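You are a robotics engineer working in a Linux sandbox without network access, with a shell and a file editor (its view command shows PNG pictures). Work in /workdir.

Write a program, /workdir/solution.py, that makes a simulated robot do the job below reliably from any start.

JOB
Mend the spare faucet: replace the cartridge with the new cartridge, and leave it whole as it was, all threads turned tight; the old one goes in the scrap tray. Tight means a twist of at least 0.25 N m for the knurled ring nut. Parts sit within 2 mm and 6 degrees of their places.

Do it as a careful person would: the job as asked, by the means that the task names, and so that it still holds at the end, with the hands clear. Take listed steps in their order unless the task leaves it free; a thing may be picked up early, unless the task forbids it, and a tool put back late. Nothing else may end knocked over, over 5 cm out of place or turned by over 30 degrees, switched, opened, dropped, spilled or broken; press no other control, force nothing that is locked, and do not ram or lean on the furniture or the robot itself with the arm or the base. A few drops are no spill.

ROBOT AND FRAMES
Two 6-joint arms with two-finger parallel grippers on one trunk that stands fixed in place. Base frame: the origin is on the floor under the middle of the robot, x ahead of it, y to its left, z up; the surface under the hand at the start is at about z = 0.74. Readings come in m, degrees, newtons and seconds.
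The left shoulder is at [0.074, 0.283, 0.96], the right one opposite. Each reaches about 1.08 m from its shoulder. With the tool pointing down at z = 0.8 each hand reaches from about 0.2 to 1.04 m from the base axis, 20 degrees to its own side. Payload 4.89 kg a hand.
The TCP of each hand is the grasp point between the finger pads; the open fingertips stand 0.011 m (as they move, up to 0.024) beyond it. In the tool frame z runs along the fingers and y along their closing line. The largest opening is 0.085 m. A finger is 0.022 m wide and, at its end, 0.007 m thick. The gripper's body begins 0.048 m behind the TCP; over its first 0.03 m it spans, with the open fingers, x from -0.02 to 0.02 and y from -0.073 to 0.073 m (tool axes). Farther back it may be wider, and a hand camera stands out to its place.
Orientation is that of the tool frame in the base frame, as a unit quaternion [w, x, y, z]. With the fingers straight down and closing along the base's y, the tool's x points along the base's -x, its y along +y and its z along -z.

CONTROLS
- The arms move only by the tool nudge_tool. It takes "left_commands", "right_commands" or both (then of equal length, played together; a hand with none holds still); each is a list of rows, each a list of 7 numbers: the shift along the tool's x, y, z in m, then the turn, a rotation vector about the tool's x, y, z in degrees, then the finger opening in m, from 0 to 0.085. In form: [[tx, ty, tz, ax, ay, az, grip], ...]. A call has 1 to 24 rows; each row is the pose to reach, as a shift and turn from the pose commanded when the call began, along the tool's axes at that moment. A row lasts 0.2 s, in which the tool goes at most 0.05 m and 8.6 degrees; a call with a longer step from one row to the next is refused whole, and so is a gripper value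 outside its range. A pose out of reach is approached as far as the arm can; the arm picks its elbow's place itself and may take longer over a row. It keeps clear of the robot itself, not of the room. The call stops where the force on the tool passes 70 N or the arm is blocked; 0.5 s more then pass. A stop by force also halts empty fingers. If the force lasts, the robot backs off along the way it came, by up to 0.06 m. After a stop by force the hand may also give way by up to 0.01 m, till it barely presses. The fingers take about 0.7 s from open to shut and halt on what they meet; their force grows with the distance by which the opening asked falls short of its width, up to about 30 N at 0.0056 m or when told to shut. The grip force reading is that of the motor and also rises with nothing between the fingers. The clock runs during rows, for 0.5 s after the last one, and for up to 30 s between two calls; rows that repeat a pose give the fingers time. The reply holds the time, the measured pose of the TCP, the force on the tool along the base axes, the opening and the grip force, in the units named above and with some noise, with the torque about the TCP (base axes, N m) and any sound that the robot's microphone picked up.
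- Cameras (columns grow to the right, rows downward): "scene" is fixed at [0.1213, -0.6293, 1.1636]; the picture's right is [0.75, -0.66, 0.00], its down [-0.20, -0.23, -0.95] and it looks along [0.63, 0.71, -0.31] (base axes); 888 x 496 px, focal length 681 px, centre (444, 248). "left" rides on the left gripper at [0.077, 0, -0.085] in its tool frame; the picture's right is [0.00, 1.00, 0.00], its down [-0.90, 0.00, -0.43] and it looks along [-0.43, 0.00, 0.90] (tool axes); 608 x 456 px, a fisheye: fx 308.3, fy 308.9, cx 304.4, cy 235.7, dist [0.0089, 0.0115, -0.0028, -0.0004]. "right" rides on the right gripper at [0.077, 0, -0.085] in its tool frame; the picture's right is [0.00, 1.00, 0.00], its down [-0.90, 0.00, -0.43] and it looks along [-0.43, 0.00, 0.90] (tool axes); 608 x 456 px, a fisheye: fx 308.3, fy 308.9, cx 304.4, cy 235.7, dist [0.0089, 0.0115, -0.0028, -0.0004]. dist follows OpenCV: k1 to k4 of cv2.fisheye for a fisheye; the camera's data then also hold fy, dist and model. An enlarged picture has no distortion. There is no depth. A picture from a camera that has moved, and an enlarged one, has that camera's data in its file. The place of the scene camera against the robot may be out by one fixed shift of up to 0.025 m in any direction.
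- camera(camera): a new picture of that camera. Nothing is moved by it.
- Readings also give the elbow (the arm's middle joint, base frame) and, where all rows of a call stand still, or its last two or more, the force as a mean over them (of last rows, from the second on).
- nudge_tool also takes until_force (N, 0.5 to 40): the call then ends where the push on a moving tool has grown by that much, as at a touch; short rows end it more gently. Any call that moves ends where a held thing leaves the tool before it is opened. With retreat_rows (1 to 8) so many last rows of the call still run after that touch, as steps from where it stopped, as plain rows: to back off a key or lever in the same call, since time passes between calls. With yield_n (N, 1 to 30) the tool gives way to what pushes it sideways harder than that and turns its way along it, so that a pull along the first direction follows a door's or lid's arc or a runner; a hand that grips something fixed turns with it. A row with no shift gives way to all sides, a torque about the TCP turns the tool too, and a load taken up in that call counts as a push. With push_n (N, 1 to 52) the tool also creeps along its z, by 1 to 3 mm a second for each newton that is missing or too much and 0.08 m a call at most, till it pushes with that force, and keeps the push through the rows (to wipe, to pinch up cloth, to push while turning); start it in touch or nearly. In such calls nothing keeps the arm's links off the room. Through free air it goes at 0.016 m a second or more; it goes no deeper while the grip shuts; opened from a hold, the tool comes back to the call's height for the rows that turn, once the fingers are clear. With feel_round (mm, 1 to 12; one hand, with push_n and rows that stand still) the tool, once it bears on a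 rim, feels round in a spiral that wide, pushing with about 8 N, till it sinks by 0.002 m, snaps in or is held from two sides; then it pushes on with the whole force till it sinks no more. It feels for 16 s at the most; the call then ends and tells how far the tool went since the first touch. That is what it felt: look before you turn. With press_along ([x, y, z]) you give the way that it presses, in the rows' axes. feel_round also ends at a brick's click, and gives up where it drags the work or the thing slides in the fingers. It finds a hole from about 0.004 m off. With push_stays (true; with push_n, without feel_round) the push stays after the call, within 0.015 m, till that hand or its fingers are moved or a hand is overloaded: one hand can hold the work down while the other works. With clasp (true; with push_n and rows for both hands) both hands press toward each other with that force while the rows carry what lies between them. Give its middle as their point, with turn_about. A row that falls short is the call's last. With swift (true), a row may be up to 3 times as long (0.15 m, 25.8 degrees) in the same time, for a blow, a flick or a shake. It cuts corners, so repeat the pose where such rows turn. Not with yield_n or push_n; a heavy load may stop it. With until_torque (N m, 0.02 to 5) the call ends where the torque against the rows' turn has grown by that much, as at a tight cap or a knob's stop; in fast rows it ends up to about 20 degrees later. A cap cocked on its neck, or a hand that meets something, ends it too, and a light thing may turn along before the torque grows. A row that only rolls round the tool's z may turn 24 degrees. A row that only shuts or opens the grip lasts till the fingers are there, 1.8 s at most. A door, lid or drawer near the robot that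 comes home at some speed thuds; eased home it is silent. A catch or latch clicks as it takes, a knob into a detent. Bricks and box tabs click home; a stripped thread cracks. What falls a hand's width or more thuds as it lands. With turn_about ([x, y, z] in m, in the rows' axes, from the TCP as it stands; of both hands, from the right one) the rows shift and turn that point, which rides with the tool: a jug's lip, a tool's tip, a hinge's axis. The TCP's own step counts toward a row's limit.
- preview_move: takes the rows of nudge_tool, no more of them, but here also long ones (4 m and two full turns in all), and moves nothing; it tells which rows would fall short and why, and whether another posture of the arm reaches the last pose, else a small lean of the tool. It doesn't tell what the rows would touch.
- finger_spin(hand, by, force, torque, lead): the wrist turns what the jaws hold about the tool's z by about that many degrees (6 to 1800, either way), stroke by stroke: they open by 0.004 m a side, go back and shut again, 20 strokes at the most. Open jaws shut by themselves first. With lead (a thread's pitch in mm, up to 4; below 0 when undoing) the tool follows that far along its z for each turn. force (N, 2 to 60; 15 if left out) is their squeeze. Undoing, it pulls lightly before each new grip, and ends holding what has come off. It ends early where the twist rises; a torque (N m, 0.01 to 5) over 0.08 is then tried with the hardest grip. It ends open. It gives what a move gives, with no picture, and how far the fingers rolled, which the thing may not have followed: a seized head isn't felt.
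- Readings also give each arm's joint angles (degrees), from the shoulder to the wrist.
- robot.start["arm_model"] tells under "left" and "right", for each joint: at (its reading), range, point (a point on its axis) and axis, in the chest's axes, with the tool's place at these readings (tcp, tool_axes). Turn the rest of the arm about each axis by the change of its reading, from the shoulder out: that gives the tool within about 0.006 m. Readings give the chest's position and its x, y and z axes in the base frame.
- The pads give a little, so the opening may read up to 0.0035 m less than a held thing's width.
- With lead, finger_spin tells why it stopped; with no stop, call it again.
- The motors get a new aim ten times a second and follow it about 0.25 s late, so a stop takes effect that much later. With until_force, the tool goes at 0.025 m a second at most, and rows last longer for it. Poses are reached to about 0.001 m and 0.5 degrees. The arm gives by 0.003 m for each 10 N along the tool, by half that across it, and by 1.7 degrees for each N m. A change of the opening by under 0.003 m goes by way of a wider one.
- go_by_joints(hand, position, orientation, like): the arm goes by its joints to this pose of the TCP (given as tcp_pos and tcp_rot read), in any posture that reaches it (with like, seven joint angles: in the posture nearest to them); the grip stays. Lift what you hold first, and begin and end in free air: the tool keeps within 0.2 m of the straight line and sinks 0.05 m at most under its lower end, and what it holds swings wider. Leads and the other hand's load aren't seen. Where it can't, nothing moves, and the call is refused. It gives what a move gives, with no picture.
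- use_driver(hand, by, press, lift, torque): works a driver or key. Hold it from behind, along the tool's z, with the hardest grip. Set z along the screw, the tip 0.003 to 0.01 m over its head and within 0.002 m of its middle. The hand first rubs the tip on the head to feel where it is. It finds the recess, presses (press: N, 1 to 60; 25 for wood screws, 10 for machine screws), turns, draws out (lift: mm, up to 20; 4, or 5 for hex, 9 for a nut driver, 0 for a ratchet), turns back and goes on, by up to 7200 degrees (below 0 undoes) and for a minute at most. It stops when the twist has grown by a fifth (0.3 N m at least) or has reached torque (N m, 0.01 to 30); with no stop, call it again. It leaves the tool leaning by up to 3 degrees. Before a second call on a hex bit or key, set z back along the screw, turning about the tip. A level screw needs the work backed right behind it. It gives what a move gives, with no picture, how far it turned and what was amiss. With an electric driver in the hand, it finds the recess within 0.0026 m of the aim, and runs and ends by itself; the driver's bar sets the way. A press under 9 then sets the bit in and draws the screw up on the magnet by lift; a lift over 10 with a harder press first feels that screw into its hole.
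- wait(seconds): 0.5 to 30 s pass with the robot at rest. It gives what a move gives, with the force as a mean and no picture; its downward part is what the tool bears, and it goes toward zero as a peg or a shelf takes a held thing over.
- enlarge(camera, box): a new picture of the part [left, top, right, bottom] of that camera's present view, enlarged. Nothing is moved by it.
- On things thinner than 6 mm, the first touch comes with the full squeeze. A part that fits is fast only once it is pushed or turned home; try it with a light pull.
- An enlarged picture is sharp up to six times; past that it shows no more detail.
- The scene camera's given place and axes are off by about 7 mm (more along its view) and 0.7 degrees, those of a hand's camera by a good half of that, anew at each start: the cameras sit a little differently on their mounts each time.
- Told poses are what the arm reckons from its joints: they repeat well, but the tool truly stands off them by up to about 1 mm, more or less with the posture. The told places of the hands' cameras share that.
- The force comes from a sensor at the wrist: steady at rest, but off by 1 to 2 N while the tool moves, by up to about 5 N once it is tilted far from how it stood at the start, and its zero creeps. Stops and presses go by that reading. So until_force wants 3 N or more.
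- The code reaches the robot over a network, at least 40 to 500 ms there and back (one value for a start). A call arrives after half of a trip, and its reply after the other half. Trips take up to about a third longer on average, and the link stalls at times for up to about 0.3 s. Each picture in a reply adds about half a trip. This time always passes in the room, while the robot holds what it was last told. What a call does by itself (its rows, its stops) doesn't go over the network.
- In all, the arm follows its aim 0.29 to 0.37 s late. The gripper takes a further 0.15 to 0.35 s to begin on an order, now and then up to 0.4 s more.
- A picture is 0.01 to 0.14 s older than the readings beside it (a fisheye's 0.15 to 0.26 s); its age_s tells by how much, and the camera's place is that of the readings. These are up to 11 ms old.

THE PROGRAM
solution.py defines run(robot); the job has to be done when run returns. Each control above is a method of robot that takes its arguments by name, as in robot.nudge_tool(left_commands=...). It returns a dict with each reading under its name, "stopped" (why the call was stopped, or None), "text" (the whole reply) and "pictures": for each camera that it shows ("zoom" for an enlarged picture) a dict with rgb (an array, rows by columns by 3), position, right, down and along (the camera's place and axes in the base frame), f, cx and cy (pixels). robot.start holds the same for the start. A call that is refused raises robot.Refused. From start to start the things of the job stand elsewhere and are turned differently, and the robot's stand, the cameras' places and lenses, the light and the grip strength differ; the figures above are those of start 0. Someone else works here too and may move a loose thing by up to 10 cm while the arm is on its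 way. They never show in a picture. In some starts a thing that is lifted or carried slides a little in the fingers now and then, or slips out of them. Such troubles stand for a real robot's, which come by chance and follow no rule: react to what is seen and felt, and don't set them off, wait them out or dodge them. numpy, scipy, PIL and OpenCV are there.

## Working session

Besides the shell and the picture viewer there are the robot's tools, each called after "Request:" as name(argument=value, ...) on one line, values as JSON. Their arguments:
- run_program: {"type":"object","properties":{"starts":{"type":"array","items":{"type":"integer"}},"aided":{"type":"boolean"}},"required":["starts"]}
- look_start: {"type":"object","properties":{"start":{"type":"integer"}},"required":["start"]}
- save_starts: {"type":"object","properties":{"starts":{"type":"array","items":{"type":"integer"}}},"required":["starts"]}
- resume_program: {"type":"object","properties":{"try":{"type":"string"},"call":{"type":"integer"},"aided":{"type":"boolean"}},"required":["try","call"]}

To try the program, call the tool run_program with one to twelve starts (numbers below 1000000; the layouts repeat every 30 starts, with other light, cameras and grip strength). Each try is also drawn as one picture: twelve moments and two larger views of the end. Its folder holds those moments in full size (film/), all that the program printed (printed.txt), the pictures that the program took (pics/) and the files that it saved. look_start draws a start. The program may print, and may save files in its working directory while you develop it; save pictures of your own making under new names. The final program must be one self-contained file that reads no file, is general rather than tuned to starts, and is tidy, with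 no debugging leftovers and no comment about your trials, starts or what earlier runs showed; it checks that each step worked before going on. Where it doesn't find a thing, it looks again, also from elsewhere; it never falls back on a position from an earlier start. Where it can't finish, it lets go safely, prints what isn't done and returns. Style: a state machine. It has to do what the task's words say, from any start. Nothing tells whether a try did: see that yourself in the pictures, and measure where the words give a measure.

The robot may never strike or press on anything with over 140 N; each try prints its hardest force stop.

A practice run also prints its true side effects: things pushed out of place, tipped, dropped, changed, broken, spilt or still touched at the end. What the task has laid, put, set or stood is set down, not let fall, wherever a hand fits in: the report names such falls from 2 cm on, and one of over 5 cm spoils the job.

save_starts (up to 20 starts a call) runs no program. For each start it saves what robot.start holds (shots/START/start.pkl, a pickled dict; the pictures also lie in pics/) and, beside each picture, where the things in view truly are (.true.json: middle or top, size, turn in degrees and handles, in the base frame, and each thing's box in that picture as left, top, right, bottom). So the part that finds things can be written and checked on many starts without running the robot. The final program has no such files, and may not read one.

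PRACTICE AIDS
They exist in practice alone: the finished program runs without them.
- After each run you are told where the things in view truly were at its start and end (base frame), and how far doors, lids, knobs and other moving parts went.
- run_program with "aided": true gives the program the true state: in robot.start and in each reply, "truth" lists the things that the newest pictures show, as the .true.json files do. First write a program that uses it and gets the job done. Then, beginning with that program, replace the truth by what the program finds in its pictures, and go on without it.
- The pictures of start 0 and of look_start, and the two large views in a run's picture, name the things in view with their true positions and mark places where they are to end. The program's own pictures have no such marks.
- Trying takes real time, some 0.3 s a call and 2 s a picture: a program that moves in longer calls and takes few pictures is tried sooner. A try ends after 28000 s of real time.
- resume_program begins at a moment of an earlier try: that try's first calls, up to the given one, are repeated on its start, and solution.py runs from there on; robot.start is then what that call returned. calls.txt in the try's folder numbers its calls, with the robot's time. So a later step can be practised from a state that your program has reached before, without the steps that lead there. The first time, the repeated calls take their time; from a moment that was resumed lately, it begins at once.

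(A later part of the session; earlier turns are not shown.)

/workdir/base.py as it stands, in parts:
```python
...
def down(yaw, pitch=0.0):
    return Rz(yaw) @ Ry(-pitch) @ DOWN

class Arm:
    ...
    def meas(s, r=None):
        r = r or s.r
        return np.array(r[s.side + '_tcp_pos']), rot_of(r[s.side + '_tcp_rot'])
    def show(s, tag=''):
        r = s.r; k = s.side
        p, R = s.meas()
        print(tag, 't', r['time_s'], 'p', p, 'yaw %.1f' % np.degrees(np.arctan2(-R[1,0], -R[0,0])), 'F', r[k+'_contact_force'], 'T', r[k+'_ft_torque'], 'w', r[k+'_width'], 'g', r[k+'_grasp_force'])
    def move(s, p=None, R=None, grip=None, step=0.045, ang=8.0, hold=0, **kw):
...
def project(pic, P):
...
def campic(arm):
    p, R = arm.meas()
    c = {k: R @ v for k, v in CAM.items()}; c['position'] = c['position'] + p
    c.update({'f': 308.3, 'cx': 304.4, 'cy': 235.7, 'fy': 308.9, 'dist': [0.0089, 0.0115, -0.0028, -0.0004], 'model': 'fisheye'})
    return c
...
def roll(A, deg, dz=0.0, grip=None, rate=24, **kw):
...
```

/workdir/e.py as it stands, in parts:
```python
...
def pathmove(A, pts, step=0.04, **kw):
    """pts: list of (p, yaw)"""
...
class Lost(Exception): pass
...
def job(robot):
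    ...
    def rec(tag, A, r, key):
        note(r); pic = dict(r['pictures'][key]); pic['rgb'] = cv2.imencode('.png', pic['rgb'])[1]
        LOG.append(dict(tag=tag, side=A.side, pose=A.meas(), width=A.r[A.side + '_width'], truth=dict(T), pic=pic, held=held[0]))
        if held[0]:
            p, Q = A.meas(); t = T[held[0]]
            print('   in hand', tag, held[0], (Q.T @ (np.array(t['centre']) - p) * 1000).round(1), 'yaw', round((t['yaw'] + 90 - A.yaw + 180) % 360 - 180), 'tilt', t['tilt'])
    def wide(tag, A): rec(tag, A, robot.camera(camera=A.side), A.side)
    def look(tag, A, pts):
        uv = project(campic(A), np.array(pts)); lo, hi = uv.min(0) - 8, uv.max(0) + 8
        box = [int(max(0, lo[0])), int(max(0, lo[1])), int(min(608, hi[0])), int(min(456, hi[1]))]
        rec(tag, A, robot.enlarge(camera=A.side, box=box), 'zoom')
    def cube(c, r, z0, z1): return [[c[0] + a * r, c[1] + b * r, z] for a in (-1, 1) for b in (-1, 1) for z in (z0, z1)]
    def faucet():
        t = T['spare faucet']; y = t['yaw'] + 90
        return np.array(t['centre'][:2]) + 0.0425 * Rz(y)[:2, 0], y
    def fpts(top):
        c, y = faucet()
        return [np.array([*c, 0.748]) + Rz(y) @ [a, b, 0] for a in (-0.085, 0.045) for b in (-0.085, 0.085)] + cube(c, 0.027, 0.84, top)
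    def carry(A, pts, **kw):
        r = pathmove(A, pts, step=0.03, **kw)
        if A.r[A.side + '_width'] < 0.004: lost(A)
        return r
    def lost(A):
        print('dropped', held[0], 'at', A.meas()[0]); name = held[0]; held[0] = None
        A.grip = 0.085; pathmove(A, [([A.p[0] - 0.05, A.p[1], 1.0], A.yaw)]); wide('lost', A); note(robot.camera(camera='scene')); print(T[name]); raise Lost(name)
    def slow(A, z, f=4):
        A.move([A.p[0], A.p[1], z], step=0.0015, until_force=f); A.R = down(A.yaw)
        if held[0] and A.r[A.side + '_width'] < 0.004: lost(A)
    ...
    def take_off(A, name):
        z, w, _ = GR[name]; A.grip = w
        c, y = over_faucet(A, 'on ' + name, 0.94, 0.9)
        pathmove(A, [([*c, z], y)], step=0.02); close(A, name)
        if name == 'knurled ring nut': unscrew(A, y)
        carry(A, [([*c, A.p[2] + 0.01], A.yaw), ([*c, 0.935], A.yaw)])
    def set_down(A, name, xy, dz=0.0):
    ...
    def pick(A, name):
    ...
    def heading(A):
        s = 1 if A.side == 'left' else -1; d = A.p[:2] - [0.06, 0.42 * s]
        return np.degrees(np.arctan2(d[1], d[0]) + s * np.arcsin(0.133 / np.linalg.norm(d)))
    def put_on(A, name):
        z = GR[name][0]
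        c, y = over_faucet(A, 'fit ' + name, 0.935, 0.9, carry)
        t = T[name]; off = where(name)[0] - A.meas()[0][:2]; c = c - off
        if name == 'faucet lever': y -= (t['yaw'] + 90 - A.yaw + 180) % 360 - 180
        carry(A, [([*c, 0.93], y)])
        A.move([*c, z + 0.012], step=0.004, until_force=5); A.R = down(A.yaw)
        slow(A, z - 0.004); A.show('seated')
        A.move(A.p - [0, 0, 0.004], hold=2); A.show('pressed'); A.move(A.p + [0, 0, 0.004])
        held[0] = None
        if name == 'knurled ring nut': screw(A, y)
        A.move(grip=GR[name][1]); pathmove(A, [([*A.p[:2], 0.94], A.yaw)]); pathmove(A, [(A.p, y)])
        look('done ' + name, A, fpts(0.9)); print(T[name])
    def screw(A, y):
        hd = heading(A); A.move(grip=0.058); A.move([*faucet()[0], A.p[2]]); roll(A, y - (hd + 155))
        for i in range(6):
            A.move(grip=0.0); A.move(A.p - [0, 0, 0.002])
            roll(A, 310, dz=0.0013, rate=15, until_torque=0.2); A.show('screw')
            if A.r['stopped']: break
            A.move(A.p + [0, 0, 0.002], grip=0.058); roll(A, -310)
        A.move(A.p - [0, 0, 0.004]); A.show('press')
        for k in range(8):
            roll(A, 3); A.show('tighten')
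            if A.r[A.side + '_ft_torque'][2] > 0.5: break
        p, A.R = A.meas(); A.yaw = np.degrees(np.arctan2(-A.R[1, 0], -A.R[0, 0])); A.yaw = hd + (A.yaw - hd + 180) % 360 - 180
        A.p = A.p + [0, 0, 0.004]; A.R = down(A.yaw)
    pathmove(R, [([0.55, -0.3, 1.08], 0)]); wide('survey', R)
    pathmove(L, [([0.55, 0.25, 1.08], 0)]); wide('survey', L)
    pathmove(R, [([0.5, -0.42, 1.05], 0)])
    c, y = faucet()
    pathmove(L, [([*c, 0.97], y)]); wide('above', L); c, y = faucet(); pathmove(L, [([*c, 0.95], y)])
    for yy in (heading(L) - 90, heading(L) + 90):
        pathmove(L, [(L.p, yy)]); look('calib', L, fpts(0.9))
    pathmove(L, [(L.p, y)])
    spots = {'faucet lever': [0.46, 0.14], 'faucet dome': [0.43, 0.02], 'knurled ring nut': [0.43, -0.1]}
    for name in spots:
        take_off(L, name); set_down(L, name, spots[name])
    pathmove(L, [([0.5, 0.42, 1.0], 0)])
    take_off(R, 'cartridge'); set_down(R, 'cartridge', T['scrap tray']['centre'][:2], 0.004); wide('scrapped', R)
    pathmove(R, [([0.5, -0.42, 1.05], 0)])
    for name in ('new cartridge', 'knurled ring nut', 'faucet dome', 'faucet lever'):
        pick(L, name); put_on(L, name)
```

```bash
cd /workdir; for s in 4 7; do echo == $s; grep -v "stopped in row\|^{" runs/018_start$s/printed.txt | cut -c1-150 | sed 's/ yaw/ y/; s/ w 0.0/ w/' | grep -v "^      !\|^grip\|^press\|^seated" | head -50; done; ls runs/018_start4
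```

```text
== 4
   > heard: pop
   in hand set faucet lever faucet lever [33.3  0.5 12.6] y 0 tilt 0
   in hand left faucet lever faucet lever [33.5  0.3 12.8] y 0 tilt 0
   > heard: pop
   in hand set faucet dome faucet dome [-0.5  0.2 12.2] y 0 tilt 0
   in hand left faucet dome faucet dome [-0.   0.1 11.4] y 0 tilt 0
break t 62.6 p [ 0.6904 -0.0083  0.8693] y -175.5 F [-2.2, 2.2, 7.9] T [-0.08, 0.0, -0.1] w476 g 39.1
break t 63.8 p [ 0.6905 -0.0083  0.8693] y -171.3 F [-1.9, 2.0, 7.7] T [-0.07, 0.03, -0.06] w476 g 39.4
break t 64.9 p [ 0.6905 -0.0083  0.8694] y -167.1 F [-2.2, 1.5, 8.9] T [0.09, 0.05, -0.04] w476 g 39.4
undo t 69.2 p [ 0.6904 -0.0081  0.8705] y 130.6 F [1.1, -0.1, -1.6] T [0.33, -0.29, -0.03] w476 g 39.1
undo t 79.5 p [ 0.6904 -0.0081  0.8717] y 131.0 F [-0.2, 0.3, -0.1] T [-0.07, -0.04, -0.04] w479 g 39.5
undo t 89.5 p [ 0.6902 -0.008   0.8731] y 131.0 F [0.1, -0.3, -0.7] T [0.05, -0.01, -0.03] w479 g 39.5
pull t 90.8 p [ 0.6902 -0.008   0.8731] y 131.0 F [-0.4, -0.3, -8.7] T [0.0, -0.11, 0.0] w479 g 39.3
undo t 101.7 p [ 0.6901 -0.0078  0.8737] y 131.0 F [-0.1, 1.0, -1.0] T [-0.16, -0.02, 0.01] w476 g 38.6
pull t 103.0 p [ 0.6904 -0.0078  0.877 ] y 131.0 F [-0.2, 0.5, -1.1] T [-0.07, -0.02, 0.0] w476 g 39.4
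   in hand set knurled ring nut knurled ring nut [ 0.9  0.2 14.6] y 49 tilt 0
   in hand left knurled ring nut knurled ring nut [ 0.3  0.3 14.1] y 49 tilt 0
   in hand tray cartridge [-0.6 -0.3 39.8] y 0 tilt 0
   in hand left cartridge cartridge [ 0.2  0.3 39.9] y 0 tilt 0
   in hand fit new cartridge new cartridge [-1.1  0.3 39.1] y -180 tilt 0
   MOVED None new cartridge [0.689, -0.008, 0.895] 109.0 -> [0.69, -0.008, 0.859] 109.0 0
   in hand fit knurled ring nut knurled ring nut [-1.2  0.5 15. ] y 48 tilt 0
screw t 195.3 p [ 0.6902 -0.0084  0.8733] y -179.1 F [1.5, 3.1, 3.4] T [-0.07, 0.05, 0.04] w473 g 38.7
screw t 208.1 p [ 0.6901 -0.0083  0.8724] y -179.2 F [2.0, 3.3, 5.2] T [-0.04, 0.21, 0.04] w479 g 40.0
screw t 220.8 p [ 0.6902 -0.0082  0.8711] y -178.9 F [2.3, 3.4, 3.3] T [-0.1, 0.18, 0.03] w479 g 39.3
screw t 232.1 p [ 0.6907 -0.0085  0.8698] y -41.0 F [2.3, -0.3, 0.4] T [0.14, -0.17, -0.57] w473 g 38.7
tighten t 234.0 p [ 0.6908 -0.0086  0.8695] y -40.2 F [-0.3, 0.3, 5.5] T [-0.01, 0.04, 0.64] w473 g 37.8
   MOVED None knurled ring nut [0.69, -0.007, 0.92] -23.0 -> [0.69, -0.008, 0.855] -41.0 0
   in hand fit faucet dome faucet dome [-1.1 -0.4  7.4] y -2 tilt 0
   > heard: snap
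   MOVED None faucet dome [0.691, -0.008, 0.924] -73.0 -> [0.69, -0.008, 0.857] -73.0 0
   in hand fit faucet lever faucet lever [36.4 -3.9 14.2] y 5 tilt 0
   MOVED None faucet lever [0.656, -0.023, 0.921] -66.0 -> [0.659, -0.019, 0.89] -71.0 1
== 7
   > heard: pop
   in hand set faucet lever faucet lever [32.6 -0.1 13.2] y 0 tilt 0
   in hand left faucet lever faucet lever [33.4 -0.7 12.8] y 0 tilt 0
   > heard: pop
   in hand set faucet dome faucet dome [ 0.4 -0.4 11.9] y 0 tilt 0
   in hand left faucet dome faucet dome [-0.1  0.2 11.5] y 0 tilt 0
break t 63.8 p [0.6594 0.0568 0.869 ] y -171.7 F [-1.2, 0.7, 7.7] T [0.09, 0.14, -0.13] w471 g 42.4
break t 65.0 p [0.6593 0.0567 0.8691] y -167.5 F [-1.3, 0.7, 6.5] T [0.05, -0.07, -0.08] w471 g 42.6
break t 66.2 p [0.6594 0.0567 0.8691] y -163.3 F [-3.1, 1.6, 10.2] T [0.02, 0.22, -0.06] w471 g 42.6
undo t 70.7 p [0.6592 0.0567 0.8703] y 134.5 F [-0.9, 1.0, 2.3] T [-0.16, 0.1, -0.04] w471 g 42.4
undo t 81.1 p [0.6593 0.0568 0.8716] y 134.8 F [-0.1, -0.2, -0.1] T [0.03, 0.0, -0.06] w476 g 41.9
undo t 91.6 p [0.6592 0.0569 0.8731] y 134.7 F [-0.4, 0.0, -0.5] T [-0.03, -0.01, -0.06] w481 g 42.4
pull t 93.0 p [0.6592 0.0569 0.8731] y 134.7 F [0.2, -0.1, -9.2] T [-0.04, -0.03, -0.03] w481 g 42.3
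undo t 104.5 p [0.6592 0.057  0.8738] y 134.8 F [-0.6, -0.1, -0.4] T [0.0, -0.1, 0.0] w476 g 42.3
pull t 105.9 p [0.6593 0.057  0.8767] y 134.8 F [-0.4, 0.5, -1.4] T [-0.08, -0.06, -0.03] w476 g 42.0
   in hand set knurled ring nut knurled ring nut [ 0.8 -0.2 14.5] y 74 tilt 0
   in hand left knurled ring nut knurled ring nut [ 1.2 -0.2 14.4] y 74 tilt 0
   in hand tray cartridge [-0.6 -0.2 39.9] y 0 tilt 0
   in hand left cartridge cartridge [ 0.3  0.2 40. ] y 0 tilt 0
   in hand fit new cartridge new cartridge [ 0.4  0.2 44.7] y -180 tilt 0
   MOVED None new cartridge [0.658, 0.056, 0.89] 138.0 -> [0.659, 0.057, 0.859] 138.0 0
   in hand fit knurled ring nut knurled ring nut [-0.9  0.1 14.1] y 74 tilt 0
screw t 202.2 p [0.6596 0.0571 0.8728] y -175.4 F [-1.1, 0.6, 3.9] T [-0.03, 0.0, 0.04] w481 g 42.9
screw t 215.3 p [0.6599 0.0571 0.8717] y -175.2 F [1.1, 1.1, 4.4] T [0.03, -0.09, 0.02] w481 g 42.0
screw t 228.5 p [0.6595 0.0569 0.8699] y -175.6 F [-0.4, 0.2, 4.8] T [0.03, 0.11, 0.02] w471 g 41.3
screw t 239.9 p [0.6593 0.057  0.8688] y -33.2 F [0.5, 0.4, 0.4] T [-0.02, -0.03, -0.94] w476 g 42.8
tighten t 241.8 p [0.6595 0.0569 0.8686] y -32.5 F [-1.2, 0.5, 7.6] T [-0.1, 0.07, 0.21] w476 g 42.8
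tighten t 242.8 p [0.6599 0.0566 0.8684] y -35.5 F [-1.1, -0.9, 5.9] T [0.03, 0.05, 0.19] w471 g 41.3
tighten t 243.8 p [0.6597 0.0567 0.8682] y -37.6 F [-0.7, -1.7, 5.3] T [0.03, 0.0, 0.83] w471 g 40.8
   MOVED None knurled ring nut [0.659, 0.057, 0.921] 32.0 -> [0.659, 0.057, 0.855] 8.0 0
   in hand fit faucet dome faucet dome [-2.2 -0.4 13.2] y -2 tilt 0
   > heard: snap
   MOVED None faucet dome [0.661, 0.058, 0.918] -44.0 -> [0.659, 0.057, 0.857] -44.0 0
   in hand fit faucet lever faucet lever [34.7 -2.8 15.3] y 3 tilt 0
   > heard: snap
   MOVED None faucet lever [0.637, 0.029, 0.921] -39.0 -> [0.637, 0.032, 0.889] -42.0 0
calls.txt
film
film.png
log.pkl
pics
printed.txt
solution.py
```

```bash
cd /workdir; python3 - <<'E'
s=open('e.py').read()
# resync at looks, hold before looks
s=s.replace("""    def wide(tag, A): rec(""","""    def resync(A):
        A.r = robot.wait(seconds=0.5); p, Q = A.meas()
        y = np.degrees(np.arctan2(-Q[1, 0], -Q[0, 0])); dy = (y - A.yaw + 180) % 360 - 180
        if np.linalg.norm(p - A.p) > 0.0008 or abs(dy) > 0.5: print('   drift', ((p - A.p) * 1000).round(1), round(dy, 1))
        A.p = p; A.yaw += dy; A.R = down(A.yaw)
    def wide(tag, A): resync(A); rec(""")
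s=s.replace("""        uv = project(campic(A), np.array(pts));""","""        resync(A); uv = project(campic(A), np.array(pts));""")
s=s.replace("""print(T[name]); raise Lost(name)""","""print(T[name])
        c = T[name]['centre']; pathmove(A, [([*c[:2], 0.94], 0)]); look('lost zoom', A, cube(c, 0.07, 0.74, 0.8))
        raise Lost(name)""")
s=s.replace("""    for name in spots:
        take_off(L, name); set_down(L, name, spots[name])""","""    def retry(name, first, again):
        for i in range(4):
            try: return (again if i else first)()
            except Lost:
                if T[name]['tilt'] > 5 or T[name]['foot_top_z'][0] > 0.75: raise
    for name in spots:
        retry(name, lambda: (take_off(L, name), set_down(L, name, spots[name])), lambda: (pick(L, name), carry(L, [([*L.p[:2], 0.935], L.yaw)]), set_down(L, name, spots[name])))""")
s=s.replace("""        pick(L, name); put_on(L, name)""","""        f = lambda: (pick(L, name), put_on(L, name)); retry(name, f, f)""")
s=s.replace("""        if name == 'faucet lever': y -= (t['yaw'] + 90 - A.yaw + 180) % 360 - 180
""","""        if name == 'faucet lever': y -= (t['yaw'] + 90 - A.yaw + 180) % 360 - 180
        if np.linalg.norm(off) < 0.0013: c = c + off
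""")
s=s.replace("A.move(A.p - [0, 0, 0.004], hold=2); A.show('pressed'); A.move(A.p + [0, 0, 0.004])","A.move(A.p - [0, 0, 0.005], hold=2); A.show('pressed'); A.p = A.p + [0, 0, 0.0]; A.move(A.p + [0, 0, 0.004])")
a=s.index("    def screw(A, y):"); b=s.index("    pathmove(R, [([0.55, -0.3, 1.08], 0)])")
s=s[:a]+"""    def screw(A, y):
        hd = heading(A); A.move(grip=0.058); A.move([*faucet()[0], A.p[2]]); roll(A, y - (hd + 155))
        for i in range(6):
            A.move(grip=0.0445); A.move(A.p - [0, 0, 0.0015])
            roll(A, 310, dz=0.0013, rate=15, until_torque=0.15); A.show('screw')
            if A.r['stopped']: break
            A.move(A.p + [0, 0, 0.0015], grip=0.058); roll(A, -310)
        A.move(grip=0.058); p, Q = A.meas(); A.p = p; A.yaw = np.degrees(np.arctan2(-Q[1, 0], -Q[0, 0])); A.yaw = hd + (A.yaw - hd + 180) % 360 - 180; A.R = down(A.yaw)
        pathmove(A, [([*faucet()[0], 0.869], A.yaw)]); pathmove(A, [(A.p, y)]); A.show('free'); look('snug', A, fpts(0.9))
        A.move(grip=0.0); A.move(A.p - [0, 0, 0.005]); A.show('press'); n = 0
        for k in range(10):
            roll(A, 3); A.yaw -= 3; tq = [A.r[A.side + '_ft_torque'][2]] + [robot.wait(seconds=0.5)[A.side + '_ft_torque'][2] for _ in range(2)]; print('tighten', tq, A.r[A.side + '_contact_force'])
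            if np.median(tq) > 0.45: break
        A.p = A.p + [0, 0, 0.0]
"""+s[b:]
open('e.py','w').write(s)
E
cat base.py e.py > solution.py
```

```text
(no output)
```

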